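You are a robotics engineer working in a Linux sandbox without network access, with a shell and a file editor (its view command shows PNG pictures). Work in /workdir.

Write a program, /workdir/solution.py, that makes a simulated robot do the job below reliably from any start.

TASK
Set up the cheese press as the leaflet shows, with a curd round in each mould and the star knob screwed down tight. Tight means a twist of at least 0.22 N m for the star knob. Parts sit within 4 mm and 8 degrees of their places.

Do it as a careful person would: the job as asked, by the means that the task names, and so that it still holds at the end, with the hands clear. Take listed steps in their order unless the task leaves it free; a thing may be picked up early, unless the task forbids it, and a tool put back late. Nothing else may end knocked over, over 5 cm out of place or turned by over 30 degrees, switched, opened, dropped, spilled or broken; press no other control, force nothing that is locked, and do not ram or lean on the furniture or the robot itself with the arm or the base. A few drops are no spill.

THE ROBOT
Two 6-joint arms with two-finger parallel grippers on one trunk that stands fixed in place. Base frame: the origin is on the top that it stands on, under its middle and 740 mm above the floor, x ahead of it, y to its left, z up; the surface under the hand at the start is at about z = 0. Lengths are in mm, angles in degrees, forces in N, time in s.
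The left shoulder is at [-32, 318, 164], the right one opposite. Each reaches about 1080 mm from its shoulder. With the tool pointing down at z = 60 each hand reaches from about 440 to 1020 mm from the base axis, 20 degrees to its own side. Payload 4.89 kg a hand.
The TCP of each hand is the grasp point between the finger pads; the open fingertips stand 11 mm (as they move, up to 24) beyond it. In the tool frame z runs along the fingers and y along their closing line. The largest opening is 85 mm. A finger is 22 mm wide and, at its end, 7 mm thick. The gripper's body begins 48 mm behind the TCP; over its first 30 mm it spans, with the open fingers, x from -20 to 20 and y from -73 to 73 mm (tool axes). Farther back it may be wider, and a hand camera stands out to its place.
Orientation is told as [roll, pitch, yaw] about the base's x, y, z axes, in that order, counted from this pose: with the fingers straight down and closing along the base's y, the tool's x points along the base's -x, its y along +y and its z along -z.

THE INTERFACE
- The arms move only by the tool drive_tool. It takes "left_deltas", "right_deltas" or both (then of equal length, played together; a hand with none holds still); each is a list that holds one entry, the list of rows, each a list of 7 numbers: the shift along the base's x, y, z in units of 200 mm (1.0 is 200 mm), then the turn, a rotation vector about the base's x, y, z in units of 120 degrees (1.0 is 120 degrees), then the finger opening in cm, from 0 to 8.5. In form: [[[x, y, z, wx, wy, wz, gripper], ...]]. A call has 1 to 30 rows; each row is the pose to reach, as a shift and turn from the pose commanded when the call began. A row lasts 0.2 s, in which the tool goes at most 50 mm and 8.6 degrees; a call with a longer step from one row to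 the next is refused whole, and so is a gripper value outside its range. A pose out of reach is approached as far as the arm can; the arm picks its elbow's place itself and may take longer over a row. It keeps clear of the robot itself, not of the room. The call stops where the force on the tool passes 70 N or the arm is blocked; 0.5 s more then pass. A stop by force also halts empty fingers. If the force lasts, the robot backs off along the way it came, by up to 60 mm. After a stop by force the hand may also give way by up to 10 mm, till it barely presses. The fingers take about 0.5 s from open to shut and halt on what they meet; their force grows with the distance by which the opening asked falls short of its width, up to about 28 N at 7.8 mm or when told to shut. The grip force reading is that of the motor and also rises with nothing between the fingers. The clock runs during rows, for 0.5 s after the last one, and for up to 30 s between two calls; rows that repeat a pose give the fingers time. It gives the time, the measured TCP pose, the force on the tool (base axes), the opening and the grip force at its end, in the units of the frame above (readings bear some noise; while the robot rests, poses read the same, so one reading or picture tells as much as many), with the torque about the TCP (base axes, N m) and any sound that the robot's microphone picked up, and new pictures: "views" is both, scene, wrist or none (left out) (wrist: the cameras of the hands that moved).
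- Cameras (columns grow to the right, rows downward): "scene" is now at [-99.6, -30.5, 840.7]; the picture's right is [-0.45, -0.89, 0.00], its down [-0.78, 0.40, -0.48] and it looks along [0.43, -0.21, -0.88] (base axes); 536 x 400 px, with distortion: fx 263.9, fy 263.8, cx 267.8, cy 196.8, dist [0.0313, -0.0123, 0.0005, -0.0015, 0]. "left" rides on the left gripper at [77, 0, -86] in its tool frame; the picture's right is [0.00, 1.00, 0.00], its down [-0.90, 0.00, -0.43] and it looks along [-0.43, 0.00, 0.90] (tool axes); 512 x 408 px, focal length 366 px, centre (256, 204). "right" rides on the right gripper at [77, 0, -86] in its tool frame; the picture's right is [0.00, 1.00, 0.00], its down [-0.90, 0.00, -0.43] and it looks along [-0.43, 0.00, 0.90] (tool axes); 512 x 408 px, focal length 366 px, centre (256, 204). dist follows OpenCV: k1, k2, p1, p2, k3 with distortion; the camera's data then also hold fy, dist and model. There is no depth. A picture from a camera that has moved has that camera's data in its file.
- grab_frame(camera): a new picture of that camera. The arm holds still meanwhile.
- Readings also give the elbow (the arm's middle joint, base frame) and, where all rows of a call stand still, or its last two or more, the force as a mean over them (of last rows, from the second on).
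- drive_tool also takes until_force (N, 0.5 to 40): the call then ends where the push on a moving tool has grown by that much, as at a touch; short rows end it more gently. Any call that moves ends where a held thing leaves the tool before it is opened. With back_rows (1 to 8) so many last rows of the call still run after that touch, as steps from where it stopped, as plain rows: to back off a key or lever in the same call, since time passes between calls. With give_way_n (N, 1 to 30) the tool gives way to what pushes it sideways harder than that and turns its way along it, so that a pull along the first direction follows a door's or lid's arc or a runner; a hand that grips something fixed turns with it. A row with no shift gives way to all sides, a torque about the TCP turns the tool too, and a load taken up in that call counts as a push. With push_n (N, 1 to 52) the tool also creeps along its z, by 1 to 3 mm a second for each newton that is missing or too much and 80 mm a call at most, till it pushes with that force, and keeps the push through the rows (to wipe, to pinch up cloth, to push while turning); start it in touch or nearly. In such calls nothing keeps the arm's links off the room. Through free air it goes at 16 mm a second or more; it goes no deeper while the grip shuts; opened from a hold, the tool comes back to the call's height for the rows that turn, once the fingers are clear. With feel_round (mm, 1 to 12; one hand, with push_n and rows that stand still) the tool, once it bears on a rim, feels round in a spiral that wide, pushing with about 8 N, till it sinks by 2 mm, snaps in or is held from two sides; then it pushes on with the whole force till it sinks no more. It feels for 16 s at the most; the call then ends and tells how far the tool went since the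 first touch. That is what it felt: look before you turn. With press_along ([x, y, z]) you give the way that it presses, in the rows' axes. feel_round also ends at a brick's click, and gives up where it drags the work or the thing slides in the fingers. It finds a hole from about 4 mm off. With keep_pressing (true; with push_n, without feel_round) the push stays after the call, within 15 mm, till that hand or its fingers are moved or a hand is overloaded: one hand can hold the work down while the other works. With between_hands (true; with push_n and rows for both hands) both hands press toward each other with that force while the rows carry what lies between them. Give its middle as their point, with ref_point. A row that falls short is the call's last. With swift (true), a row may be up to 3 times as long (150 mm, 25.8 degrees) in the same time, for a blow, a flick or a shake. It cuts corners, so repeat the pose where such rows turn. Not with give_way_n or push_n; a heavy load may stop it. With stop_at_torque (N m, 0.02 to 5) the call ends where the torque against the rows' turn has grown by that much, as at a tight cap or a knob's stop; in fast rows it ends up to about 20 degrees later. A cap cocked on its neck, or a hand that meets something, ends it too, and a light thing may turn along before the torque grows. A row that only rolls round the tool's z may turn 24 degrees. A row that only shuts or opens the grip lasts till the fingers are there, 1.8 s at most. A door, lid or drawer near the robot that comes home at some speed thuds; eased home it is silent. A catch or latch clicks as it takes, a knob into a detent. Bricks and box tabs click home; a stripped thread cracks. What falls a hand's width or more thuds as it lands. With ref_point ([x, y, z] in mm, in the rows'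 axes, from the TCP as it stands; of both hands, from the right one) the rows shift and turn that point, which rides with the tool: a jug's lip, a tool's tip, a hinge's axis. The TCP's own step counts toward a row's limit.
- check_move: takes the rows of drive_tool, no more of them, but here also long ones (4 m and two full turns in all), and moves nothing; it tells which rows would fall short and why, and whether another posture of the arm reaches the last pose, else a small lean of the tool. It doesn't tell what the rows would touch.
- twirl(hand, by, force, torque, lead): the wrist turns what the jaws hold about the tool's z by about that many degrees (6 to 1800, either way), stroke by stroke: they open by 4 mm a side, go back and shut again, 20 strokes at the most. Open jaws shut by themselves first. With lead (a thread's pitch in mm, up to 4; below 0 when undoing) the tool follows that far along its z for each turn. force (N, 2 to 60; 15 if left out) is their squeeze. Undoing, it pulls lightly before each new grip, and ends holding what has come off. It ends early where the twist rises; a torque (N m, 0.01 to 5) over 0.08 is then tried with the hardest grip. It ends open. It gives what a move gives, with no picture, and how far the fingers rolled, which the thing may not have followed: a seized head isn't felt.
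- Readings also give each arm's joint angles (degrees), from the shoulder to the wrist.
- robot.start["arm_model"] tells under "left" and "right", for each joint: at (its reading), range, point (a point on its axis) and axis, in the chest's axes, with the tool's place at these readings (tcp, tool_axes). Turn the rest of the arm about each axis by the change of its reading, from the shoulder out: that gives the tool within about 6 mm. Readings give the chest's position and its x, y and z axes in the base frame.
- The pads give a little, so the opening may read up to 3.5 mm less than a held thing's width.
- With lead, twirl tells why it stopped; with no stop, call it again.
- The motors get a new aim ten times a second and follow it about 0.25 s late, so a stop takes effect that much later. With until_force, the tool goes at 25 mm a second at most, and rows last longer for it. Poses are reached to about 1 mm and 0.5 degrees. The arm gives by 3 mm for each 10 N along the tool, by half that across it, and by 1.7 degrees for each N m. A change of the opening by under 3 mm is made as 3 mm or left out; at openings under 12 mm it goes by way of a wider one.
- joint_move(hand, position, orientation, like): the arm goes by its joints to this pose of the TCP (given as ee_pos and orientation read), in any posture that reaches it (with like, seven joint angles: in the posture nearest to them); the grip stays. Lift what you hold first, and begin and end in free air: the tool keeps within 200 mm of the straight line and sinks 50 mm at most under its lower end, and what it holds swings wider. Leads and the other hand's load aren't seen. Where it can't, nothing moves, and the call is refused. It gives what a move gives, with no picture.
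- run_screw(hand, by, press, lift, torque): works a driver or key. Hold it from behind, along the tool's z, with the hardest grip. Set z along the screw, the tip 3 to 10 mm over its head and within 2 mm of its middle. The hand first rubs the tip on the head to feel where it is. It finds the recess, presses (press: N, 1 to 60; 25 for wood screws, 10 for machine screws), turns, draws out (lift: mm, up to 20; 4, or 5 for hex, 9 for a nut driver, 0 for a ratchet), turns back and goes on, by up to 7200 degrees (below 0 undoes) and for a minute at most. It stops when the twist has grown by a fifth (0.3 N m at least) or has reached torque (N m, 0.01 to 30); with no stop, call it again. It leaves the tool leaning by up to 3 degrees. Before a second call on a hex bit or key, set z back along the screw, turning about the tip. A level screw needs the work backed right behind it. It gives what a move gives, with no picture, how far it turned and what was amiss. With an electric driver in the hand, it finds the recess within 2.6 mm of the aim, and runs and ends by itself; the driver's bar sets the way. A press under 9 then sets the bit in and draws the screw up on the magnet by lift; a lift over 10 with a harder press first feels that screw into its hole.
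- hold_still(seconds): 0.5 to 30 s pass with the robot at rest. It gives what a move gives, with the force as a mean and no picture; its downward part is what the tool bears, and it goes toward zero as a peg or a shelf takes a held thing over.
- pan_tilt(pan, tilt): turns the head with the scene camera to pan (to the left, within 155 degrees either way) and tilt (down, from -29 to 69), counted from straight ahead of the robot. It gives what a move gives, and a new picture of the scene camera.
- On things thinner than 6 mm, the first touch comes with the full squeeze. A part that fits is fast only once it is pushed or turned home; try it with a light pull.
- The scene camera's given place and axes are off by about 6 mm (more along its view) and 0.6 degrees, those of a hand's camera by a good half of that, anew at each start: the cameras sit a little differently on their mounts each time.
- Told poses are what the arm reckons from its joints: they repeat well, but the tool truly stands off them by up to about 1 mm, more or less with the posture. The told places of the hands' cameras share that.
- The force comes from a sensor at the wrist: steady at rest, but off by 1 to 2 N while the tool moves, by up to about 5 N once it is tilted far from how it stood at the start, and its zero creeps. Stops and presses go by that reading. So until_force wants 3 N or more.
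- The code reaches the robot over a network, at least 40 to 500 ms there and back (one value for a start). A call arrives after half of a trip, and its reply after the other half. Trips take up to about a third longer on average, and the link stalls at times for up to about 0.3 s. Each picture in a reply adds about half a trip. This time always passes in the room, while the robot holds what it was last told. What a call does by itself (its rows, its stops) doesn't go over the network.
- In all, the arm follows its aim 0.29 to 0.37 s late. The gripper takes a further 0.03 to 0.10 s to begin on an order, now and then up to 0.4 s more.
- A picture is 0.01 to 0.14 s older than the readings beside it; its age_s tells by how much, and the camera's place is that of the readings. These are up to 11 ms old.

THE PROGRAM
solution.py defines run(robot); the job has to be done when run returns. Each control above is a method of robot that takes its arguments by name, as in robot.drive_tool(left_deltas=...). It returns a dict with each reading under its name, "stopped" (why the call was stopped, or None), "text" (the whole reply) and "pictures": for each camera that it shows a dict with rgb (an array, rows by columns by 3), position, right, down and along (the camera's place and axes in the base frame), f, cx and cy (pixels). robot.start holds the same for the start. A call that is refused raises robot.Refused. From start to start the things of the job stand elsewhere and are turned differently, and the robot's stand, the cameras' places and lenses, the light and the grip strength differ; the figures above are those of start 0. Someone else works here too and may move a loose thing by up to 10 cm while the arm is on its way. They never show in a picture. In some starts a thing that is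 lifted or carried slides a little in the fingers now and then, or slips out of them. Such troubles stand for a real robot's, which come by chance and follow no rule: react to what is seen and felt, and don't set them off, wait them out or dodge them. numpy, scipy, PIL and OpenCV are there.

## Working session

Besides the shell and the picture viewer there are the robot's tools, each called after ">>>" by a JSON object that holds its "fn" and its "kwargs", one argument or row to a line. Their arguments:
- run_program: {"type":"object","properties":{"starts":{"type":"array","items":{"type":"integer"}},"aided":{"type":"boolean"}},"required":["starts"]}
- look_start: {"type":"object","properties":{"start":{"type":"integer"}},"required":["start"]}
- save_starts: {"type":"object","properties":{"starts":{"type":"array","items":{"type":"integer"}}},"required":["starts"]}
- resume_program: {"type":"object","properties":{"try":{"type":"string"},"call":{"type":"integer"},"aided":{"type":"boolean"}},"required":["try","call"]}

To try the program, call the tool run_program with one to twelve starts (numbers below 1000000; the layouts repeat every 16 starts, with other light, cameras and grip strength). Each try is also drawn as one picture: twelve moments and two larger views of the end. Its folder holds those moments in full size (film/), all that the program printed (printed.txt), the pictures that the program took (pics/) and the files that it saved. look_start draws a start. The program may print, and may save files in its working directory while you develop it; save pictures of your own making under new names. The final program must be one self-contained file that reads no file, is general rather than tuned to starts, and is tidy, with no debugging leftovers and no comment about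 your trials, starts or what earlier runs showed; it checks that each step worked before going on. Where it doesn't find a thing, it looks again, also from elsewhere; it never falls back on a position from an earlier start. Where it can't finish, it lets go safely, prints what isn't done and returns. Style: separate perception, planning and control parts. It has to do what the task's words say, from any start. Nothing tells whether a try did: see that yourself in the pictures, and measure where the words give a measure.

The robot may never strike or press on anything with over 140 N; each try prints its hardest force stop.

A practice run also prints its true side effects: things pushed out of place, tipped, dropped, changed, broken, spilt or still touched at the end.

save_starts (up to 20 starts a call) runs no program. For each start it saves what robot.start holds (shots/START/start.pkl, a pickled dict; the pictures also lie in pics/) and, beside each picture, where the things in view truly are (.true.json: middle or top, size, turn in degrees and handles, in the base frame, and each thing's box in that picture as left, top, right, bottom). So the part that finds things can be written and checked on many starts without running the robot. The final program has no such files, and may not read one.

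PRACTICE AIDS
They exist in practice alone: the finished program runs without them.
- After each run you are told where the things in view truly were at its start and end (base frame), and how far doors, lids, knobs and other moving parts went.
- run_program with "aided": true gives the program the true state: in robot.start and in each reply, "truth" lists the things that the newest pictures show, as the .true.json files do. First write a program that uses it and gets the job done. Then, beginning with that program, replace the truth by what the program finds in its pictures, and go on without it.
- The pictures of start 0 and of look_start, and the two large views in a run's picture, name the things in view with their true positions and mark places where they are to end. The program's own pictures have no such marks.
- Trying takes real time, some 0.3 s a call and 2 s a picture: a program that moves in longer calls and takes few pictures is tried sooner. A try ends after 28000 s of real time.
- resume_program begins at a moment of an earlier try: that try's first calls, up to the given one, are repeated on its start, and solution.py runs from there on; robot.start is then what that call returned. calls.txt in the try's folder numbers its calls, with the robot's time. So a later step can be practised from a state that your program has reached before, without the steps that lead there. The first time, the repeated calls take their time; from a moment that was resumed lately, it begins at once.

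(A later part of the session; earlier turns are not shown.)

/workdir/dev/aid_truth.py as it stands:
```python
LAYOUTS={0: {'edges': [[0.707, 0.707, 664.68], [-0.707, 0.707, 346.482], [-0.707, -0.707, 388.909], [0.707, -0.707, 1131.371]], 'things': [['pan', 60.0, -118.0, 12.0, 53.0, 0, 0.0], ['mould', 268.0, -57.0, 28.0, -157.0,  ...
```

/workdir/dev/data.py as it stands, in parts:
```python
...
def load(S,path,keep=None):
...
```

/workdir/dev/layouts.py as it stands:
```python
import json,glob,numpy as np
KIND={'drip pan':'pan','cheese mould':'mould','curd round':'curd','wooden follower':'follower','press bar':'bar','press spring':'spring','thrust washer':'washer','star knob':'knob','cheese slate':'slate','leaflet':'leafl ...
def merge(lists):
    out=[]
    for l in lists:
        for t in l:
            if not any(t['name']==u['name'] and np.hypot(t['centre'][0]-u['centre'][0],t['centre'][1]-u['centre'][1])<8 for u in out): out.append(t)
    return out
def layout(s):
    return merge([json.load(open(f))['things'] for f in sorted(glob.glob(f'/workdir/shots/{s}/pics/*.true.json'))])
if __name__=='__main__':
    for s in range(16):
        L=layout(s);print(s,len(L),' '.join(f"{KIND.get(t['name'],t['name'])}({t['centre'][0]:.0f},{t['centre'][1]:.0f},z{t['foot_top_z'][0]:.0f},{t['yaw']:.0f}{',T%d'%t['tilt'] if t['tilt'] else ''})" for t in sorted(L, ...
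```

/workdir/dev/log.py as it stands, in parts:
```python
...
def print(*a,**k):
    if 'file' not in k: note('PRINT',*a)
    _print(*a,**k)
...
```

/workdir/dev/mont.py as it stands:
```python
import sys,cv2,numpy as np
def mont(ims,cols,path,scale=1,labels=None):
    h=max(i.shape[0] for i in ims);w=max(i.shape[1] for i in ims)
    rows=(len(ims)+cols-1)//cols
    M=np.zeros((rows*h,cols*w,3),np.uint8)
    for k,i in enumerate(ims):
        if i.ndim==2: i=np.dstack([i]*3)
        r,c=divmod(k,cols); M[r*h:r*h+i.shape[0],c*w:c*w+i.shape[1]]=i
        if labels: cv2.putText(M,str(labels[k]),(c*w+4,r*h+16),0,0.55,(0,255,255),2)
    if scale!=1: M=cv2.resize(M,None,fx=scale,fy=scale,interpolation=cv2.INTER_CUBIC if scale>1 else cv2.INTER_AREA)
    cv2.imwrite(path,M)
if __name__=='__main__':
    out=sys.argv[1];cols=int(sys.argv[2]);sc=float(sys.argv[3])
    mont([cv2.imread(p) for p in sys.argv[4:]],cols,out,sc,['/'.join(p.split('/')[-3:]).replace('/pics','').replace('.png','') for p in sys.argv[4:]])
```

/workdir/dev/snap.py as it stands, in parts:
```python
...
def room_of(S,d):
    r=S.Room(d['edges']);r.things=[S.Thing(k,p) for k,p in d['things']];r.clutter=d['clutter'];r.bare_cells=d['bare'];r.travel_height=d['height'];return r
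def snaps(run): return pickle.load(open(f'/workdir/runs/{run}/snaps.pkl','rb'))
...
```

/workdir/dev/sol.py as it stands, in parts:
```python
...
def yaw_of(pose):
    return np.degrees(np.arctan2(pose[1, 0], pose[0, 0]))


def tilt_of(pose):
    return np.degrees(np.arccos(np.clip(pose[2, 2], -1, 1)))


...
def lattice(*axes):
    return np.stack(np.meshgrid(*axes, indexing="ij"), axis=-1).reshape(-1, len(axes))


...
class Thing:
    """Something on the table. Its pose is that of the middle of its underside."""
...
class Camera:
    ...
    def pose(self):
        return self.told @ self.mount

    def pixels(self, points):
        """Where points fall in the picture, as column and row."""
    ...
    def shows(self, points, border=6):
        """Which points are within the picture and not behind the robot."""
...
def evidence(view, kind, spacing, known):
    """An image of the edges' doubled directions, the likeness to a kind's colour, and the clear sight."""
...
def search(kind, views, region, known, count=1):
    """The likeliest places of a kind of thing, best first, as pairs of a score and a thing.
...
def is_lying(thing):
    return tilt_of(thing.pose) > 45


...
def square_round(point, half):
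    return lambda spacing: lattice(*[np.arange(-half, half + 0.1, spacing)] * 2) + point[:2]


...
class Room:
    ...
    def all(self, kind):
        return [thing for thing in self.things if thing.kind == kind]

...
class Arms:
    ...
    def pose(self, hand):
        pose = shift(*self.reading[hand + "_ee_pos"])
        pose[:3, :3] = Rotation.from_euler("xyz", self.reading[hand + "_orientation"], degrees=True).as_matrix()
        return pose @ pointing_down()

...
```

```bash
cd /workdir/dev; export OMP_NUM_THREADS=1 OPENBLAS_NUM_THREADS=1; cat ov.py; cat > tmp.py <<'E'
import sol as S, numpy as np, snap, glob
S.note=lambda *a:None
np.set_printoptions(precision=1,suppress=True,linewidth=200)
sn=snap.snaps('019_start14');d=sn[max(sn)];room=snap.room_of(S,d)
for t in room.things: print(t.kind,t.middle,round(S.yaw_of(t.pose)),round(S.tilt_of(t.pose)),t.pose[:3,2])
for l in snap.log('019_start14'):
    cam=list(l['picture'])[0]
    if cam=='scene': continue
    p=l['picture'][cam];v=np.array([276,-362,9])-p['position'];z=v@p['along'];u=(v@p['right']/z*366+256,v@p['down']/z*366+204)
    if 0<u[0]<512 and 0<u[1]<408 and z>0: print(l['n'],l['tag'],round(z),np.round(u))
E
python3 tmp.py
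```

```text
"""ov.py run n1 n2 ... : overlays of the held/nearest thing in logged pictures"""
import sol as S,numpy as np,cv2,data,show,sys
from mont import mont
run=sys.argv[1];ns=[int(a) for a in sys.argv[3:]];kind=sys.argv[2]
V=data.load(S,f'/workdir/runs/{run}/log.pkl',lambda l:l['n'] in ns);ims=[]
for v in V:
    T=[S.Thing(k,p) for k,p in v.log['things']]
    L=[S.Thing(k,v.tool@p) for h,(k,p) in v.log['load'].items() if h==v.cam]
    C=[t for t in T+L if t.kind==kind];t=min(C,key=lambda t:np.linalg.norm(t.pose[:3,3]-v.tool[:3,3]))
    ims.append(show.overlay(S,v,[t],T+L,size=480,pad=25))
mont(ims,3,'../view/a.png',1.0)
leaflet [700.  -60.  132.5] -72 0 [0. 0. 1.]
base [235.7 -51.6  89.7] 90 0 [0. 0. 1.]
board [ 334.8 -313.9   13.2] 90 0 [0. 0. 1.]
slate [ 213.2 -337.8    3.6] 84 0 [0. 0. 1.]
knob [  27.7 -150.4   11.3] 22 0 [-0.  0.  1.]
washer [ 200.2 -317.    10.8] 0 0 [-0.  0.  1.]
spring [ 290.  -362.5    9.7] 0 90 [1. 0. 0.]
pan [233.7 -50.9  36.3] 90 0 [-0. -0.  1.]
mould [235.5   1.5  55.8] 90 0 [-0. -0.  1.]
mould [ 235.1 -102.8   55.8] 90 0 [-0.  0.  1.]
curd [ 233.1 -101.6   54.7] 90 0 [0. 0. 1.]
curd [235.5   1.2  54.7] 90 0 [0. 0. 1.]
follower [ 235.6 -103.9  104. ] 90 0 [ 0. -0.  1.]
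follower [236.2   0.9 104.2] 90 0 [-0.  0.  1.]
bar [234.7 -50.9 119.7] 90 0 [0. 0. 1.]
7 view_from 437 [122. 156.]
15 view_from 438 [292. 289.]
28 view_from 438 [179. 384.]
30 view_from 437 [253. 231.]
50 view_from 436 [432. 389.]
62 view_from 510 [171. 289.]
64 view_from 420 [419. 309.]
71 view_from 419 [425. 310.]
73 view_from 510 [167. 292.]
129 check_load 422 [397. 298.]
139 confirm 423 [399. 298.]
141 take 270 [ 96. 268.]
144 take 186 [ 28. 367.]
148 check_load 267 [ 96. 264.]
149 confirm 267 [ 96. 264.]
151 view_from 438 [163. 365.]
153 view_from 435 [298. 166.]
155 view_from 435 [389. 156.]
157 take 214 [476.  85.]
163 check_load 213 [478.  87.]
201 take 312 [342. 407.]
207 check_load 314 [342. 405.]
209 check_load 371 [465. 246.]
218 confirm 387 [456. 274.]
220 take 297 [168. 378.]
226 check_load 296 [170. 381.]
228 check_load 431 [442. 343.]
237 confirm 446 [436. 368.]
247 check_load 449 [342. 377.]
250 check_load 435 [291. 390.]
258 confirm 449 [290. 378.]
```

```bash
cd /workdir/dev; export OMP_NUM_THREADS=1 OPENBLAS_NUM_THREADS=1; python3 ov.py 019_start14 spring 141 148 157 220 30 153
```

```text
Traceback (most recent call last):
  File "/workdir/dev/ov.py", line 9, in <module>
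    C=[t for t in T+L if t.kind==kind];t=min(C,key=lambda t:np.linalg.norm(t.pose[:3,3]-v.tool[:3,3]))
                                         ~~~^^^^^^^^^^^^^^^^^^^^^^^^^^^^^^^^^^^^^^^^^^^^^^^^^^^^^^^^^^
ValueError: min() iterable argument is empty
```

View /workdir/view/a.png

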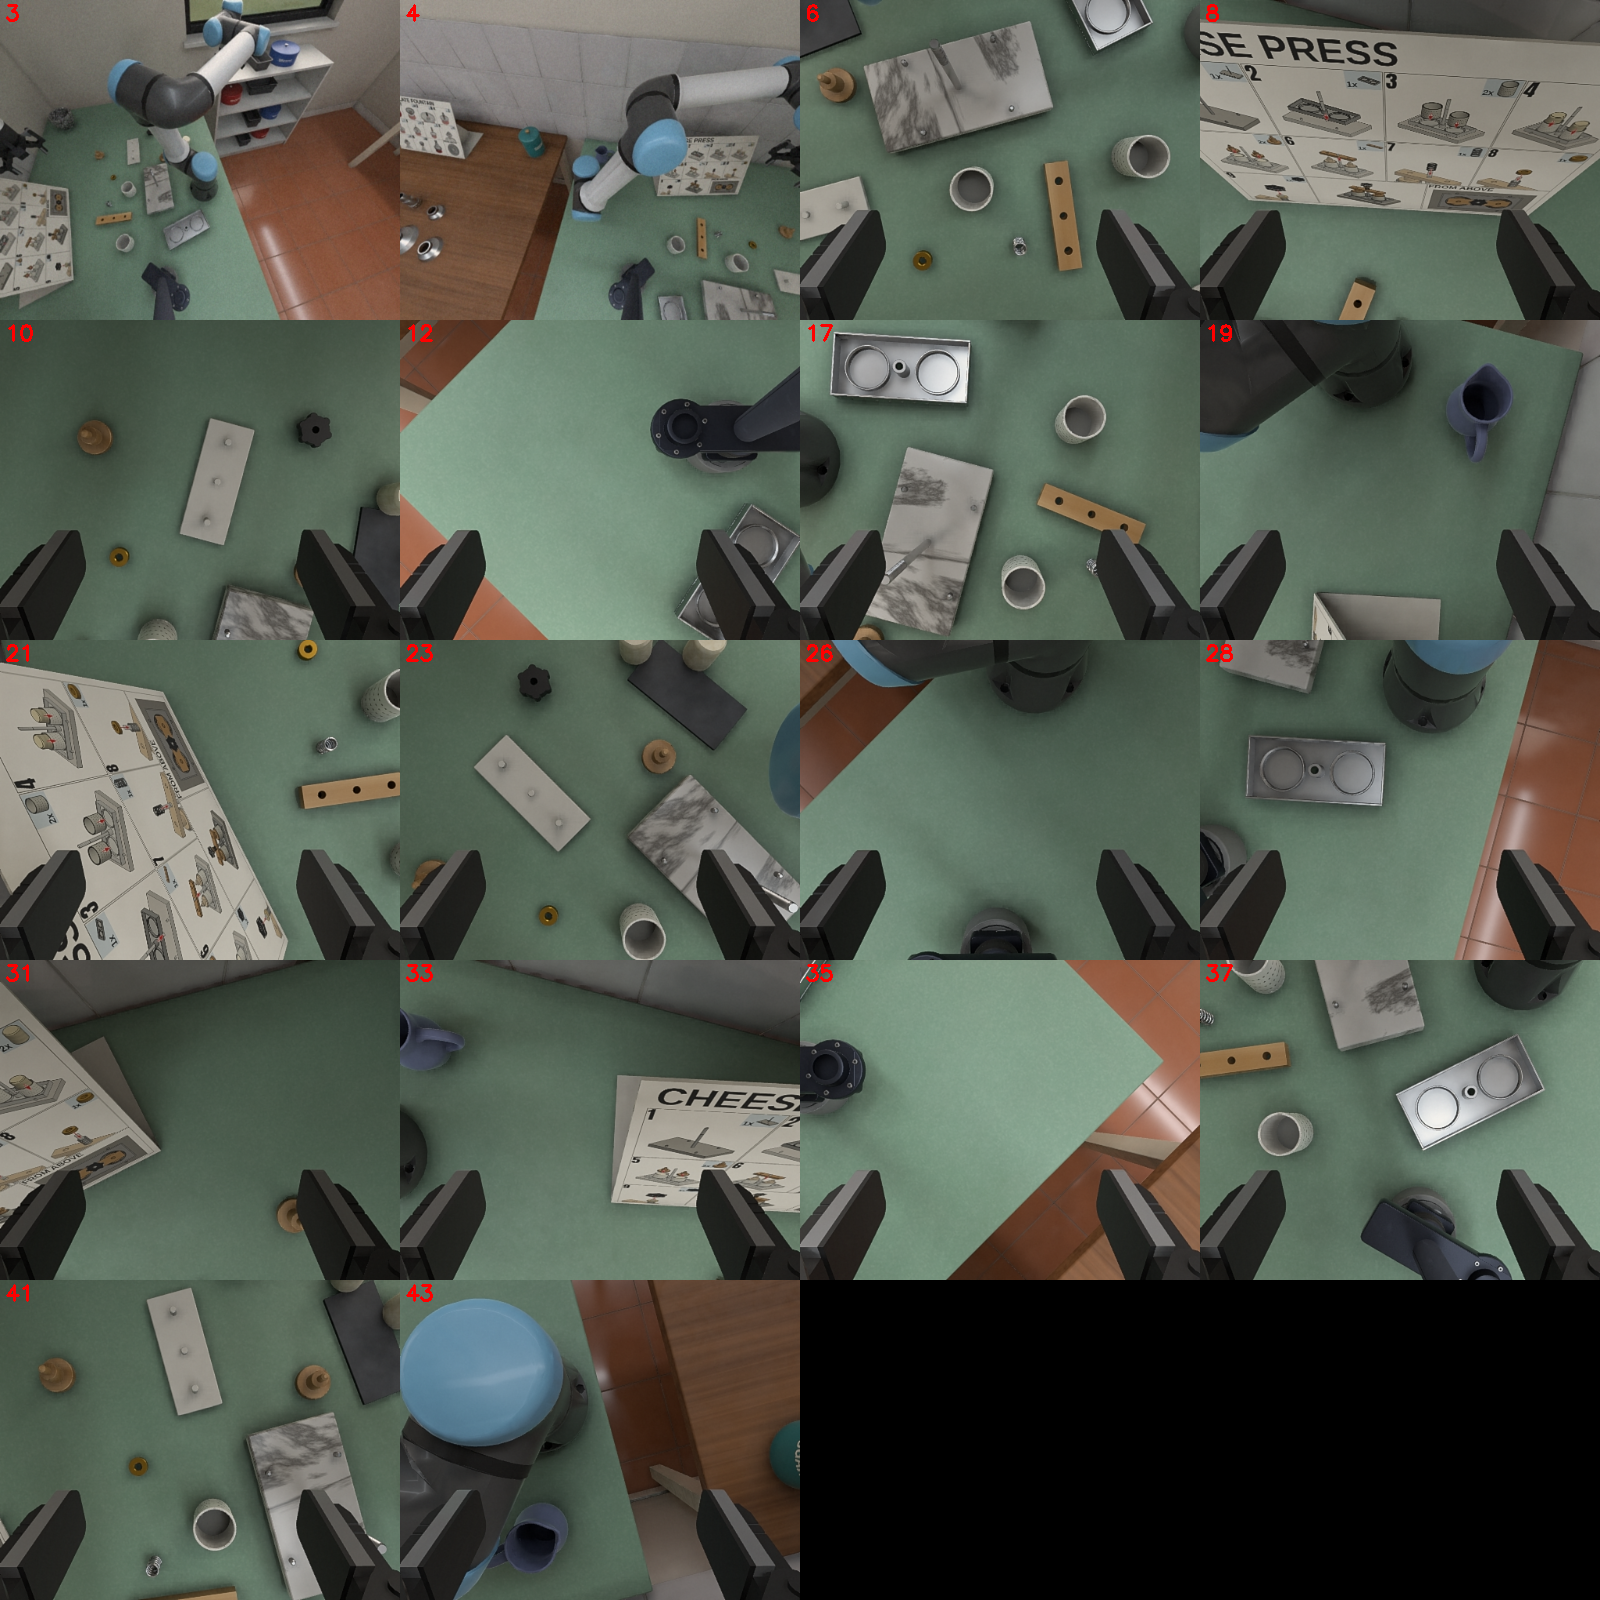

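```bash
cd /workdir/dev; export OMP_NUM_THREADS=1 OPENBLAS_NUM_THREADS=1; python3 ov.py 019_start14 spring 141 157 220 62 153 247; cat src/12_fit.py src/14_search.py
```

```text
# =============================================================================
# PERCEPTION: fitting the things' edges to pictures
# =============================================================================

def fixed_edges(slabs, spacing):
    """Points and tangents along the rims of slabs, without the stretches that lie in another slab."""
    points, tangents = [], []
    for slab in slabs:
        rims = [(*outline(slab, spacing), slab[6], -0.3), (*outline(slab, spacing), slab[5], 0.3)]
        if slab[7]:
            ring, outward = outline(disc(slab[7], 0, 0, *slab[:2]), spacing / 2)
            rims.append((ring, -outward, slab[6], -0.3))
        for ring, outward, z, inward in rims:
            bare = ~inside(at_height(ring + 0.4 * outward, z + inward), slabs)
            bare &= ~inside(at_height(ring - 0.4 * outward, z - inward), slabs)
            points.append(at_height(ring, z)[bare])
            tangents.append(at_height(outward[:, ::-1] * (-1, 1), 0.0)[bare])
    return np.vstack(points), np.vstack(tangents)


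def inside(points, slabs):
    """Which points lie in the material of slabs; a bore goes through all slabs at its height."""
    bored = np.linalg.norm(points[:, None, :2] - slabs[:, :2], axis=-1) < slabs[:, 7]
    bored &= (points[:, 2:] > slabs[:, 5]) & (points[:, 2:] < slabs[:, 6])
    return (slab_distance(points, slabs) < 0) & ~bored.any(axis=1)


def silhouettes(slabs, eye, spacing):
    """Points up both sides of the round slabs, as seen from an eye."""
    points = [np.zeros((0, 3))]
    for x, y, _, _, radius, bottom, top, _ in slabs[slabs[:, 4] > 0]:
        distance, bearing = np.hypot(eye[0] - x, eye[1] - y), np.arctan2(eye[1] - y, eye[0] - x)
        if distance > 1.3 * radius:
            for angle in bearing + np.array([-1, 1]) * np.arccos(radius / distance):
                points.append(lattice([x + radius * np.cos(angle)], [y + radius * np.sin(angle)],
                                      np.arange(bottom + 1.5, top - 1.4, spacing)))
    points = np.vstack(points)
    return points, np.tile(UP, (len(points), 1))


EDGES = {kind: fixed_edges(slabs, EDGE_SPACING[kind]) for kind, slabs in SHAPES.items() if kind != "leaflet"}


def visible_edges(view, thing, others=()):
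    """The points and tangents, in the thing's own frame, of its edges that a view should show."""
    eye, slabs = view.pose[:3, 3], SHAPES[thing.kind]
    sides = silhouettes(slabs, moved(inverse(thing.pose), eye), EDGE_SPACING[thing.kind])
    points, tangents = (np.vstack(pair) for pair in zip(EDGES[thing.kind], sides))
    placed = moved(thing.pose, points)
    seen = view.shows(placed) & ~hidden(eye, placed, thing.pose, slabs, -0.15)
    for other in others:
        if other is not thing:
            flat = thing.pose[2, 3] > other.pose[2, 3] + 1.5
            seen[seen] = ~hidden(eye, placed[seen] + 0.5 * UP, other.pose, SHAPES[other.kind], 0.0 if flat else 1.0)
    return points[seen], tangents[seen]


def image_normals(view, points, tangents):
    """The pixels of edge points, and the directions across the edges in the picture."""
    pixels = view.pixels(points)
    along = view.pixels(points + 0.1 * tangents) - pixels
    return pixels, unit(along[..., ::-1] * (1, -1) + 1e-9)


def edge_offsets(view, pixels, normals, reach):
    """How far along each normal the picture's nearest clear edge lies, and how much it can be trusted."""
    steps = np.arange(-reach - 1.5, reach + 1.6, 0.5)
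    lines = pixels[:, None] + steps[:, None] * normals[:, None]
    sideways = normals[:, None, ::-1] * (1, -1)
    profiles = np.mean([sample(view.rgb, lines + aside * sideways) for aside in (-1.2, 0, 1.2)], axis=0)
    level = profiles.mean(axis=(1, 2))[:, None] + 25
    slopes = np.linalg.norm(profiles[:, 2:] - profiles[:, :-2], axis=-1) / level
    before, here, after = slopes[:, :-2], slopes[:, 1:-1], slopes[:, 2:]
    places = steps[2:-2] + 0.25 * (before - after) / np.minimum(before - 2 * here + after, -1e-6)
    trust = np.where((here >= before) & (here > after), here ** 2 / (here ** 2 + 0.05 ** 2), 0.0)
    best = np.argmax(trust * np.sqrt(here) * np.exp(-2 * (places.clip(-99, 99) / reach) ** 2), axis=1)
    rows = np.arange(len(pixels))
    return places[rows, best].clip(-reach - 1, reach + 1), trust[rows, best]


def nudge(change):
    return shift(*change[:3]) @ turn(*change[3:])


def edge_equations(view, thing, edges, reach):
    """Weighted offsets of a thing's edges in a view, and how they answer to nudges of the thing and of the camera."""
    points, tangents = edges
    pixels, normals = image_normals(view, moved(thing.pose, points), tangents @ thing.pose[:3, :3].T)
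    offsets, trust = edge_offsets(view, pixels, normals, reach)
    to_camera = inverse(view.pose) @ thing.pose
    local = moved(to_camera, points)
    pull = view.lens.focal / local[:, 2:] * np.column_stack([normals, -dot(normals, local[:, :2]) / local[:, 2]])
    own = pull @ to_camera[:3, :3]
    by_thing = np.hstack([own, np.radians(np.cross(points, own))])
    by_camera = -np.hstack([pull, np.radians(np.cross(local, pull))])
    weights = trust / (1 + (offsets / (0.25 * reach + 0.1)) ** 2) * INDEPENDENT_EDGES / (len(points) + 40) / 0.5 ** 2
    root = np.sqrt(weights)[:, None]
    return offsets * root[:, 0], by_thing * root, by_camera * root, trust * (np.abs(offsets) < 1.3)


INDEPENDENT_EDGES = 40.0


def fit(things, spreads, views, others=(), reaches=(5, 3, 3, 2, 2, 2), mount_spread=None):
    """Moves things until their edges lie on those in the views, and with a mount spread the camera on its hand too.

    Spreads tell how far each of a pose's three shifts and three turns may be off.
    Gives, per thing, the share of its edges that was found.
    """
    stiffness = 1 / np.concatenate([*spreads, np.full(6, 1e-4) if mount_spread is None else mount_spread]) ** 2
    change, starts, mount = np.zeros(len(stiffness)), [thing.pose for thing in things], views[0].mount
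    for count, reach in enumerate(reaches):
        if count % 3 == 0:
            edges = [[visible_edges(view, thing, others) for view in views] for thing in things]
        matrix, vector, found = np.diag(stiffness), -stiffness * change, [[np.zeros(0)] for _ in things]
        for index, thing in enumerate(things):
            columns = np.r_[6 * index:6 * index + 6, len(change) - 6:len(change)]
            for view, seen in zip(views, edges[index]):
                if len(seen[0]) >= 8:
                    offsets, *slopes, hits = edge_equations(view, thing, seen, reach)
                    slopes = np.hstack(slopes)
                    matrix[np.ix_(columns, columns)] += slopes.T @ slopes
                    vector[columns] += slopes.T @ offsets
                    found[index].append(hits)
        change += np.linalg.solve(matrix, vector)
        for thing, start, own in zip(things, starts, change.reshape(-1, 6)):
            thing.pose = start @ nudge(own)
        if mount_spread is not None:
            for view in views:
                view.mount = mount @ nudge(change[-6:])
    return [np.concatenate(hits).sum() / (len(np.concatenate(hits)) + 8) for hits in found]
# =============================================================================
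# PERCEPTION: searching pictures for the things
# =============================================================================

WOOD, PALE = ((0.41, -0.2, -0.1), (0.17, 0.2, 0.8)), ((0.2, 0.11, 0.25), (0.11, 0.11, 0.8))
COLOURS = {  # the usual log colour, counted from the table's, and how far it may be off
    "leaflet": PALE, "base": PALE, "board": PALE, "mould": ((0.18, 0.09, 0.1), (0.11, 0.11, 0.9)),
    "pan": ((0.18, 0.14, 0.0), (0.11, 0.12, 1.5)), "spring": ((0.15, 0.12, -0.2), (0.12, 0.12, 1.5)),
    "slate": ((0.16, 0.18, -0.7), (0.11, 0.13, 0.55)), "knob": ((0.18, 0.15, -0.9), (0.11, 0.13, 0.55)),
    "curd": ((0.22, 0.02, 0.45), (0.11, 0.1, 0.55)), "washer": ((0.4, -0.7, 0.0), (0.25, 0.45, 1.5)),
    "bar": WOOD, "follower": WOOD}
SEARCH_STEPS = {"leaflet": (12.0, 3.0), "base": (6.0, 3.0), "pan": (5.0, 4.0), "board": (5.0, 4.0),
                "slate": (5.0, 4.0), "bar": (4.0, 4.0), "knob": (2.5, 15.0), "spring": (2.5, 15.0),
                "washer": (2.5, 360.0)}
SYMMETRY = {"leaflet": 360.0, "knob": 60.0, **dict.fromkeys(("base", "pan", "board", "slate", "bar"), 180.0)}
SUPPORTS = ("slate", "board")


def thinned(points, count):
    return points[np.linspace(0, len(points) - 1, min(count, len(points))).astype(int)]


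def sketch(kind):
    """Edge points and tangents that show from most places above a thing, and points within its body."""
    if kind == "leaflet":
        corners = np.array([LEAFLET_FOOT, LEAFLET_RIDGE, LEAFLET_RIDGE * (-1, 1, 1), LEAFLET_FOOT * (-1, 1, 1)])
        sides = np.roll(corners, -1, axis=0) - corners
        points = np.vstack([corners + share * sides for share in np.linspace(0.04, 0.96, 14)])
        middle = corners.mean(axis=0)
        body = np.vstack([middle + share * (points[::3] - middle) for share in (0.4, 0.92)])
        return points, np.tile(unit(sides), (14, 1)), body
    if kind == "spring":
        points, tangents = map(np.vstack, zip(*(fixed_edges(np.array([disc(radius, z, 29)]), 6.0)
                                                for radius, z in ((9.9, 2), (7.2, 20), (9.9, 11)))))
        return points, tangents, thinned(SKINS[kind] * (0.7, 0.7, 1), 29)
    points, tangents = EDGES[kind]
    shown = (points[:, 2] > 2) & ~hidden(1e4 * UP, points + 0.2 * UP, np.eye(4), SHAPES[kind], -0.3)
    body = SKINS[kind] * (0.85, 0.85, 1)
    return thinned(points[shown], 60), thinned(tangents[shown], 60), thinned(body[body[:, 2] < 60], 29)


SKETCHES = {kind: sketch(kind) for kind in SHAPES}


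def resting_poses(kind):
    """The ways in which a thing may rest with its middle over the origin."""
    step = SEARCH_STEPS.get(kind, (3.0, 360.0))[1]
    poses = [turn(z=yaw) for yaw in np.arange(0.0, SYMMETRY.get(kind, 1.0), step)]
    if kind == "spring":
        radius, length = SHAPES[kind][0, [4, 6]]
        poses += [standing(0, 0, radius, yaw) @ turn(y=90) @ shift(z=-length / 2) for yaw in np.arange(0, 180, step)]
    return np.array(poses)


def clear_sight(view, known):
    """An image that is one where neither the robot nor a known thing is in the way of the table."""
    (ground, clear), eye = view.ground, view.pose[:3, 3]
    clear = clear.copy()
    for thing in known:
        if thing.kind not in SUPPORTS:
            near = clear & behind_capsules(eye, ground, [np.array([part]) for part in thing.capsule()])
            clear[near] = ~hidden(eye, ground[near], thing.pose, SHAPES[thing.kind], 3.0)
    return cv2.resize(clear.astype(np.float32), tuple(view.lens.size))


def evidence(view, kind, spacing, known):
    """An image of the edges' doubled directions, the likeness to a kind's colour, and the clear sight."""
    scale = float(view.lens.focal / view.pose[2, 3])

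    def blurred(image, millimetres):
        return cv2.GaussianBlur(image, (0, 0), millimetres * scale)

    rgb = blurred(view.rgb, 0.45 * spacing)
    across, down = (cv2.Sobel(rgb, -1, *order, scale=0.45 * spacing * scale / 8) for order in ((1, 0), (0, 1)))
    wide, high, slant = dot(across, across), dot(down, down), dot(across, down)
    strength = wide + high + (0.04 * (rgb[..., 1] + 25)) ** 2
    off = (view.colours - np.float32(COLOURS[kind][0])) / np.float32(COLOURS[kind][1])
    likeness, clear = 1 / (1 + dot(off, off) ** 3), clear_sight(view, known)
    if kind == "spring":  # a small patch where slopes of brightness cancel each other, as they do across wires
        slopes = np.dstack(np.gradient(blurred(view.colours[..., 2], 0.3))) * scale * clear[..., None]
        mean = blurred(slopes, 3.5)
        wiry = blurred(np.sqrt(dot(slopes, slopes)), 3.5) - np.sqrt(dot(mean, mean))
        wiry = cv2.morphologyEx(wiry ** 2 / (wiry ** 2 + 0.04 ** 2), cv2.MORPH_OPEN,
                                cv2.getStructuringElement(cv2.MORPH_ELLIPSE, (2 * round(7 * scale) + 1,) * 2))
        likeness = (2 * wiry - 3 * blurred(wiry, 25.0)).clip(0) * (0.5 + 0.5 * blurred(likeness, 3.0))
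    return cv2.merge([clear * (wide - high) / strength, clear * 2 * slant / strength, clear * likeness, clear])


def ratings(view, kind, spacing, spots, rests, known):
    """Per spot and resting pose, how well the picture fits the thing and how much of it is in sight."""
    points, tangents, body = SKETCHES[kind]
    scores, sights = np.zeros((2, len(spots), len(rests)), np.float32)
    framed = np.flatnonzero((np.abs(view.pixels(spots) - view.lens.centre) < view.lens.centre + 20).all(axis=1))
    if not len(framed):
        return scores, sights
    image = evidence(view, kind, spacing, known)

    def averaged(rows, offsets):
        return sample(image, view.pixels(spots[rows] + offsets[:, None])).mean(axis=0).T[2:]

    colour, sight = averaged(framed, thinned(body, 9) * (*np.full(2, 0.8 * body[:, 1].max() / body[:, 0].max()), 1))
    sights[framed], hopeful = sight[:, None], framed[(sight > 0.4) & (colour > 0.45 * sight)]
    for index, rest in enumerate(rests):
        colour, sight = averaged(hopeful, moved(rest, body))
        rows, colour = hopeful[colour > 0.5 * sight], (colour / (sight + 0.03))[colour > 0.5 * sight]
        pixels, normals = image_normals(view, spots[rows] + moved(rest, points)[:, None], tangents[:, None] @ rest[:3, :3].T)
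        values, (across, down) = sample(image, pixels), np.moveaxis(normals, -1, 0)
        agreement = values[..., 0] * (across ** 2 - down ** 2) + 2 * values[..., 1] * across * down
        sights[rows, index] = values[..., 3].mean(axis=0)
        scores[rows, index] = colour * agreement.mean(axis=0) / (sights[rows, index] + 0.1)
    return scores, sights


def resting_spots(cells, kind, known):
    """The cells, raised onto what they lie over, where the known things leave room for a thing's middle."""
    spots, free = at_height(cells, 0.0), np.ones(len(cells), bool)
    for thing in known:
        local, slabs = moved(inverse(thing.pose), at_height(cells, 0.0)), SHAPES[thing.kind]
        if thing.kind in SUPPORTS and kind not in SUPPORTS:
            spots[slab_distance(local + UP, slabs[:1]) < 0, 2] = slabs[0, 6]
            slabs = slabs[1:]
        if len(slabs):
            free &= slab_distance(at_height(local[:, :2], slabs[0, 5] + 1), slabs) > 0.6 * SKINS[kind][:, 1].max()
    return spots[free]


def search(kind, views, region, known, count=1):
    """The likeliest places of a kind of thing, best first, as pairs of a score and a thing.

    The region gives, for a spacing, the cells to try.
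    """
    spacing = SEARCH_STEPS.get(kind, (3.0,))[0]
    spots, rests = resting_spots(region(spacing), kind, known), resting_poses(kind)
    rated = [ratings(view, kind, spacing, spots, rests, known) for view in views]
    scores, sights = np.moveaxis(np.array(rated), 1, 0)
    promise, found = (scores * np.sqrt(sights)).max(axis=0), []
    while promise.size and promise.max() > 0.05 and len(found) < count + 6:
        spot, rest = np.unravel_index(promise.argmax(), promise.shape)
        distances = np.linalg.norm(spots - spots[spot], axis=1)
        alike = np.linalg.norm(turn_between(rests, rests[rest]), axis=1)
        alike = np.abs(wrapped(alike, SYMMETRY.get(kind, 180.0))) < 3 + SEARCH_STEPS.get(kind, (0, 0))[1]
        weights = sights[:, spot, rest] ** 2
        agreed = weights @ scores[:, distances < 8 + spacing][..., alike].max(axis=(1, 2)) / (weights.sum() + 0.1)
        found.append((agreed, Thing(kind, shift(*spots[spot]) @ rests[rest])))
        promise[distances < min(40, 1.5 * SKINS[kind][:, 1].max())] = 0
    return sorted(found, key=lambda pair: -pair[0])
```

View /workdir/view/a.png

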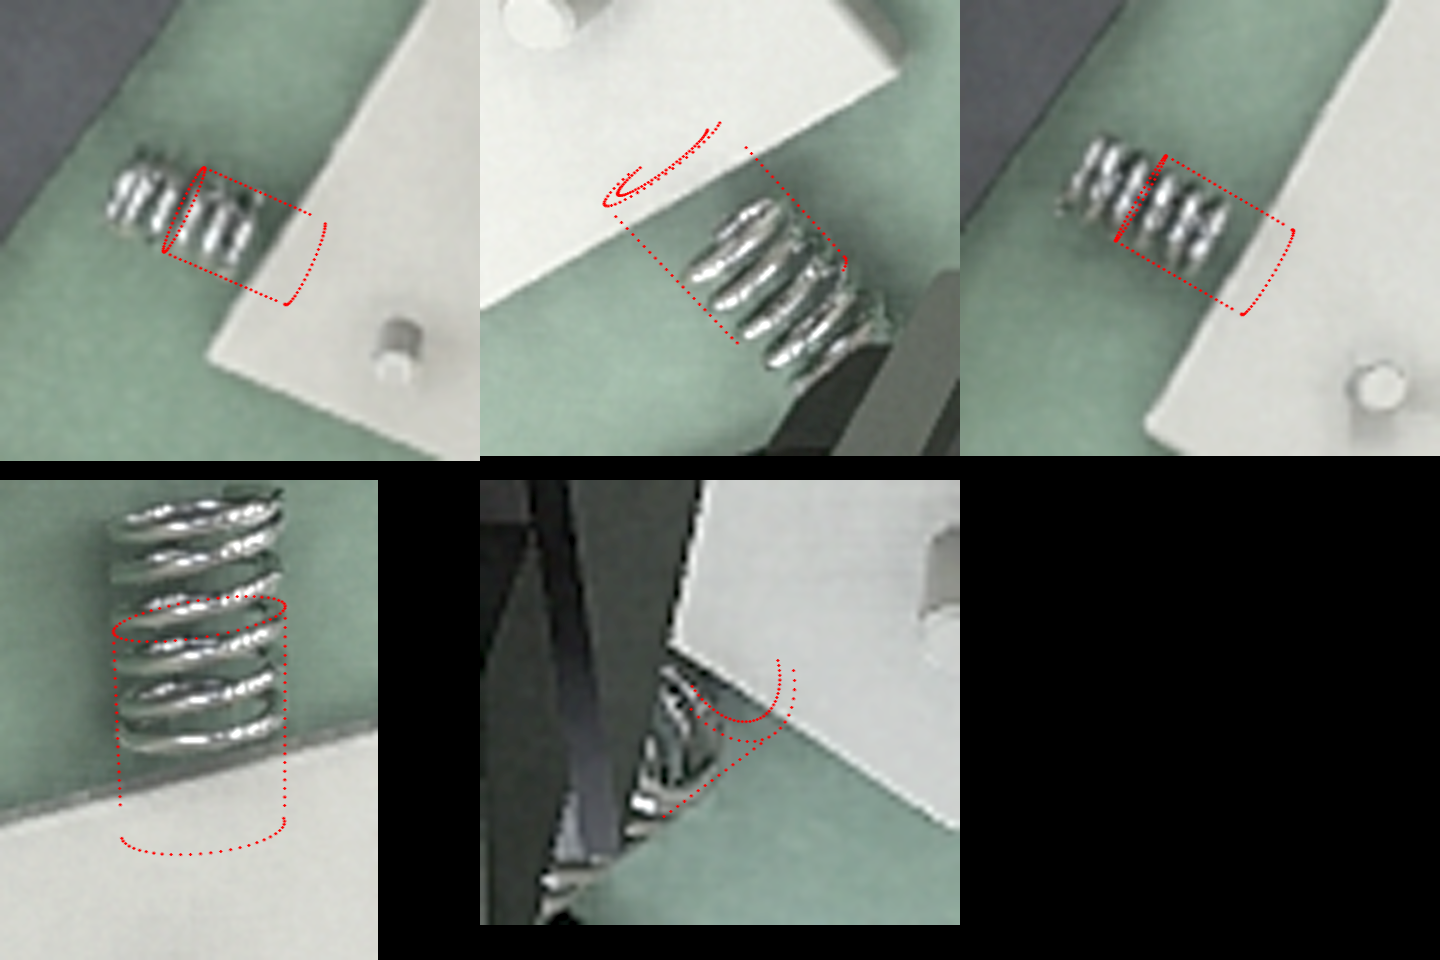

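```bash
cd /workdir/dev; export OMP_NUM_THREADS=1 OPENBLAS_NUM_THREADS=1; cat data.py show.py; cat > tmp.py <<'E'
import sol as S, numpy as np, snap, data, cv2
from mont import mont
S.note=lambda *a:None
np.set_printoptions(precision=1,suppress=True,linewidth=200)
sn=snap.snaps('019_start14');d=sn[min(sn)];room=snap.room_of(S,d)
V=data.load(S,'/workdir/runs/019_start14/log.pkl',lambda l:l['n'] in (7,15,30,62,141,157))
others=[t for t in room.things if t.kind in('slate','board','washer','base')];ims=[]
for v in V:
    e=S.evidence(v,'spring',2.5,others);p=v.pixels(np.array([276.,-362,9])).astype(int);r=int(50*366/v.pose[2,3])
    for im in (v.rgb[...,::-1].astype(np.uint8),(e[...,2]*150).clip(0,255).astype(np.uint8)):
        ims.append(cv2.resize(cv2.getRectSubPix(np.ascontiguousarray(im),(2*r,2*r),tuple(map(float,p))),(260,260)))
    f=S.search('spring',[v],S.square_round(np.array([276.,-362]),60),others)
    print(v.log['n'],[(round(float(s),2),t.middle,round(S.tilt_of(t.pose))) for s,t in f[:2]])
mont(ims,6,'../view/a.png')
E
python3 tmp.py
```

```text
"""loads logged pictures as Views"""
import pickle,glob,cv2,numpy as np
from layouts import KIND,merge
class _R: Refused=Exception
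def load(S,path,keep=None):
    out=[];O={}
    for l in pickle.load(open(path,'rb')):
        for cam,p in l['picture'].items():
            if l['tag']=='scene' and cam!='scene': continue
            if keep and not keep(l): continue
            p=dict(p);p['rgb']=cv2.imdecode(p['rgb'],1)
            r=_R();r.start=dict(l['reading'],pictures={cam:p});a=S.Arms(r);a.optics[cam]=O.setdefault(cam,a.optics[cam])
            v=a.view(cam)
            if l.get('mount') is not None: v.mount=l['mount']
            v.cam=cam;v.tag=l['tag'];v.truth=l['reading'].get('truth',[]);v.raw=p['rgb'];v.reading=l['reading'];v.extra=l.get('extra');v.log=l;out.append(v)
    return out
def true_thing(S,t):
    k=KIND.get(t['name'])
    if k is None: return None
    return S.Thing(k,S.standing(*t['centre'][:2],t['foot_top_z'][0],t['yaw']))
def surveys():
    return {int(p.split('start')[1].split('/')[0]):p for p in sorted(glob.glob('/workdir/runs/009_*/log.pkl')+glob.glob('/workdir/runs/010_*/log.pkl'))}
import cv2,numpy as np,json
def fileview(S,path,opening=None):
    d=json.load(open(path.replace('.png','.json')));d['rgb']=cv2.imread(path)[...,::-1].copy()
    cam,_=S.camera_of(d)
    M=np.eye(4);M[:3,:3]=S.Rotation.from_matrix(np.array([[0,1,0],[-0.9026,0,-0.4305],[-0.4305,0,0.9026]]).T).as_matrix();M[:3,3]=[77,0,-86]
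    v=S.View(d,tool=cam@S.inverse(M),opening=opening or 85.);v.raw=d['rgb'];return v
def overlay(S,v,things,others=(),zoom=4,pad=12,box=None,size=None,dots=True):
    P=[v.pixels(S.moved(t.pose,S.visible_edges(v,t,others)[0])) for t in things]
    A=np.vstack(P)
    if box is None:
        if not len(A): return np.zeros((50,50,3),np.uint8)
        box=(*np.maximum(A.min(0)-pad,0).astype(int),*(A.max(0)+pad).astype(int))
    x0,y0,x1,y1=box
    im=v.raw[y0:y1,x0:x1,::-1]
    if size: zoom=size/max(im.shape[:2])
    im=cv2.resize(im,None,fx=zoom,fy=zoom,interpolation=cv2.INTER_CUBIC)
    im=np.clip(255*(im/255.)**0.75*1.1,0,255).astype(np.uint8)
    if dots:
      for p in A: cv2.circle(im,tuple((((p-(x0,y0)+.5)*zoom-.5)*16).astype(int)),14,(0,0,255),-1,cv2.LINE_AA,4)
    return im
7 [(0.32, array([ 288.5, -359.5,    9.7]), 90), (0.17, array([ 271. , -359.5,    9.7]), 90)]
15 [(0.35, array([ 268.5, -362. ,    9.7]), 90), (0.21, array([ 283.5, -362. ,   14.5]), 0)]
30 [(0.3, array([ 288.5, -357. ,    9.7]), 90), (0.21, array([ 271. , -357. ,    9.7]), 90)]
62 [(0.28, array([ 281. , -364.5,    9.7]), 90), (0.12, array([ 293.5, -372. ,    9.7]), 90)]
141 [(0.28, array([ 283.5, -359.5,    9.7]), 90), (0.21, array([ 283.5, -374.5,    9.7]), 90)]
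157 [(0.29, array([ 276. , -364.5,    9.7]), 90), (0.23, array([ 291. , -364.5,    9.7]), 90)]
```

View /workdir/view/a.png

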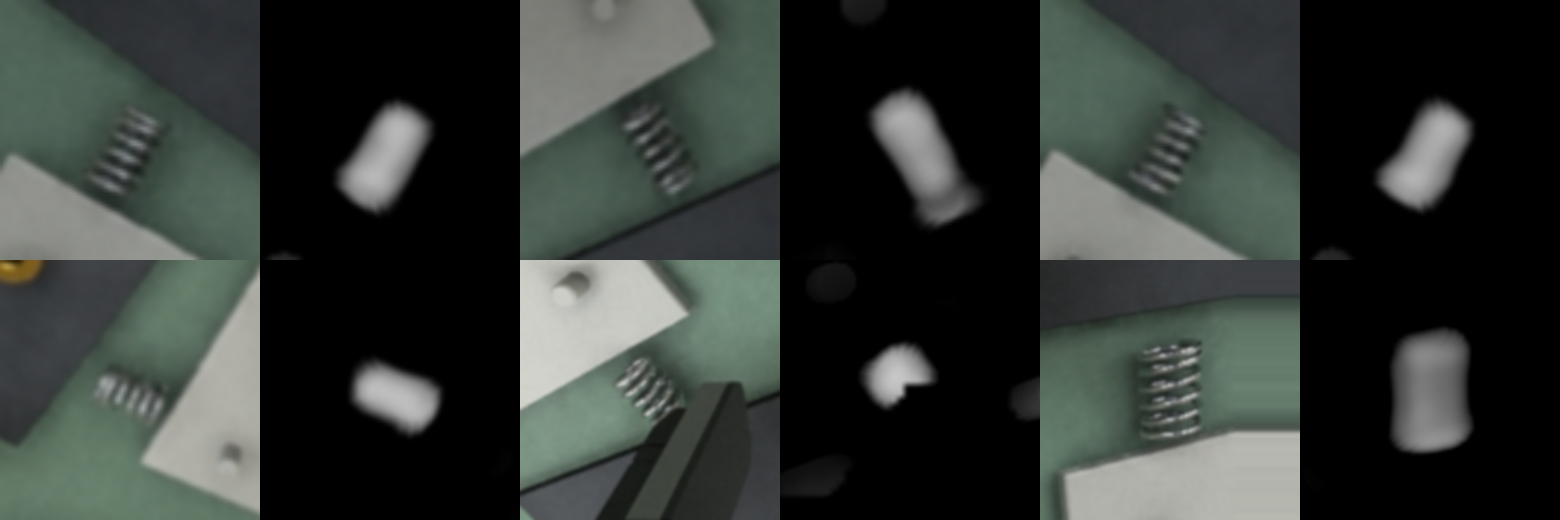

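```bash
cd /workdir/dev; export OMP_NUM_THREADS=1 OPENBLAS_NUM_THREADS=1; cat > t11.py <<'E'
"""spring search on single close views and on all views, against the layout's truth"""
import sol as S, numpy as np, snap, data, cv2, sys, pickle, os
S.note=lambda *a:None
np.set_printoptions(precision=1,suppress=True,linewidth=200)
exec(open('aid_truth.py').read())
RUNS=['013_start11','013_start13','013_start2','013_start4','013_start5','013_start8','019_start0','019_start1','019_start10','019_start14','019_start3','019_start4']
def cases():
    out=[]
    for r in RUNS:
        s=int(r.split('start')[1]);t=[t for t in LAYOUTS[s]['things'] if t[0]=='spring'][0];mid=np.array(t[1:4])
        L=snap.log(r);sn=snap.snaps(r);room=snap.room_of(S,sn[min(sn)])
        last=max([l['n'] for l in L if any(k=='spring' for k,p in l['things']) and not any(k=='spring' and p[2,3]>60 for k,p in l['things'])]+[min(sn)])
        def keep(l):
            cam=list(l['picture'])[0]
            if cam=='scene' or l['load'] or l['n']>last: return False
            p=l['picture'][cam];v=mid-p['position'];z=v@p['along'];u=(v@p['right']/z*366+256,v@p['down']/z*366+204)
            return 25<u[0]<487 and 25<u[1]<383 and z>0
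        V=data.load(S,f'/workdir/runs/{r}/log.pkl',keep)
        V=[v for v in V if v.shows(mid+S.lattice([-12,12],[-12,12],[0.]))
           .all()]
        out.append((r,mid,t[5],V,room))
    return out
if __name__=='__main__':
  for r,mid,tilt,V,room in cases():
    o=[]
    for v in V:
        others=[S.Thing(k,p) for k,p in v.log['things'] if k!='spring'] or [t for t in room.things if t.kind!='spring']
        f=S.search('spring',[v],S.square_round(mid+0.7,40),others)
        d=round(np.linalg.norm(v.pose[:3,3]-mid))
        o.append(f"{d}:{f[0][0]:.2f}/{np.linalg.norm((f[0][1].middle-mid)[:2]):.0f}"+('' if S.is_lying(f[0][1])==(tilt>45) else 'X') if f else f'{d}:-')
    VS=[v for v in V if not v.log['things']]
    f=S.search('spring',VS,S.square_round(mid+0.7,40),[t for t in room.things if t.kind!='spring']) if VS else []
    print(r,tilt,'ALL',f and (round(float(f[0][0]),2),f[0][1].middle-mid,S.is_lying(f[0][1])),' '.join(o),flush=True)
E
time python3 t11.py
```

```text
013_start11 0 ALL (0.35, array([ 3.2,  3.2, -0.5]), np.False_) 445:0.50/6 482:0.15/9 502:0.26/5 449:0.57/5 514:0.22/14X 465:0.35/4 429:0.32/4 369:0.43/4 446:0.32/4 367:0.32/2 358:0.31/2 442:0.23/2 367:0.25/4 424:0.26/1 348:0.49/1 379:0.21/3 347:0.29/3 352:0.22/2 208:0.50/2 204:0.35/5
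013_start13 0 ALL (0.26, array([ 3.2, -1.8, -0.5]), np.False_) 530:0.15/5 508:0.21/1 460:0.28/1 462:0.32/4 483:0.23/2X 575:0.17/5X 575:0.17/5X
013_start2 0 ALL (0.47, array([ 3.2,  0.7, -0.5]), np.False_) 477:0.19/3 446:0.38/1 434:0.58/1 432:0.60/3 447:0.17/5 392:0.23/1 461:0.13/7X 378:0.20/4 383:0.19/1 470:0.14/9X 401:0.19/9X 454:0.17/4 401:0.18/3 393:0.23/4
013_start4 0 ALL (0.28, array([-6.8,  3.2, -0.5]), np.False_) 453:0.26/7 472:0.27/8 394:0.19/8X 464:0.21/3X 383:0.22/3
013_start5 0 ALL (0.24, array([-1.8,  0.7, -0.5]), np.False_) 462:0.23/5 496:0.17/1 500:0.13/8X 462:0.39/2 351:0.29/1 437:0.35/3 364:0.35/1 427:0.29/3 425:0.23/1 363:0.28/1 434:0.33/3
013_start8 0 ALL (0.37, array([ 0.7, -4.3, -0.5]), np.False_) 447:0.41/4 433:0.38/5 478:0.27/5 389:0.31/1 464:0.23/3 389:0.20/2 379:0.16/12X 461:0.22/2 388:0.23/4 449:0.16/12X 376:0.17/2 453:0.17/2
019_start0 0 ALL (0.37, array([-4.3,  0.7, -0.5]), np.False_) 432:0.47/4 475:0.30/5 455:0.27/2 347:0.32/1 432:0.23/1 358:0.35/3 420:0.25/1 341:0.34/2 420:0.27/1 357:0.27/1 431:0.24/6X 393:0.27/2 391:0.21/1 374:0.31/4 358:0.23/1 342:0.23/1 219:0.28/1 342:0.24/1 206:0.29/4
019_start1 0 ALL (0.24, array([ 5.7,  0.7, -0.5]), np.False_) 452:0.28/6 479:0.23/4X 475:0.20/9 496:0.23/2X 426:0.26/6 417:0.27/7X 488:0.22/3X 390:0.28/1 243:0.38/1 450:0.26/9X 279:0.25/7X 435:0.37/1 445:0.47/2 434:0.49/14 440:0.33/16 203:0.41/16 115:0.35/14 195:0.32/14 195:0.36/14
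019_start10 0 ALL (0.35, array([-1.8, -4.3, -0.5]), np.False_) 442:0.43/5 492:0.24/3 452:0.31/4 377:0.32/4 368:0.38/1 376:0.31/3 456:0.31/2 383:0.40/2 490:0.22/23X 418:0.35/3X 389:0.46/2 417:0.34/3X 390:0.31/9X 394:0.36/6X 376:0.37/2 365:0.40/2 221:0.36/2 220:0.29/1X
019_start14 90 ALL (0.33, array([13.2,  0.7,  0.7]), np.True_) 469:0.35/13 452:0.32/7 439:0.34/11 539:0.27/6 539:0.30/8 297:0.32/19 439:0.36/8 466:0.36/6 257:0.25/2 447:0.34/8 500:0.32/11
019_start3 90 ALL (0.27, array([-4.3,  5.7,  0.7]), np.True_) 465:0.29/7 452:0.26/7 459:0.23/14X 419:0.36/2 493:0.17/5 415:0.20/5 429:0.27/7 503:0.22/5 428:0.40/2 484:0.33/9 414:0.39/1 218:0.28/3 232:0.41/3
019_start4 0 ALL (0.21, array([-9.3,  3.2, -0.5]), np.False_) 458:0.26/10 472:0.24/10 383:0.26/3 465:0.26/3X 443:0.15/3 393:0.18/6X 463:0.15/5 369:0.21/1 469:0.15/12X 407:0.17/6X 411:0.20/9X 408:0.20/2 235:0.31/1 194:0.28/3 196:0.32/3 124:0.33/8X
real	0m20.449s
user	0m19.164s
sys	0m1.184s
```

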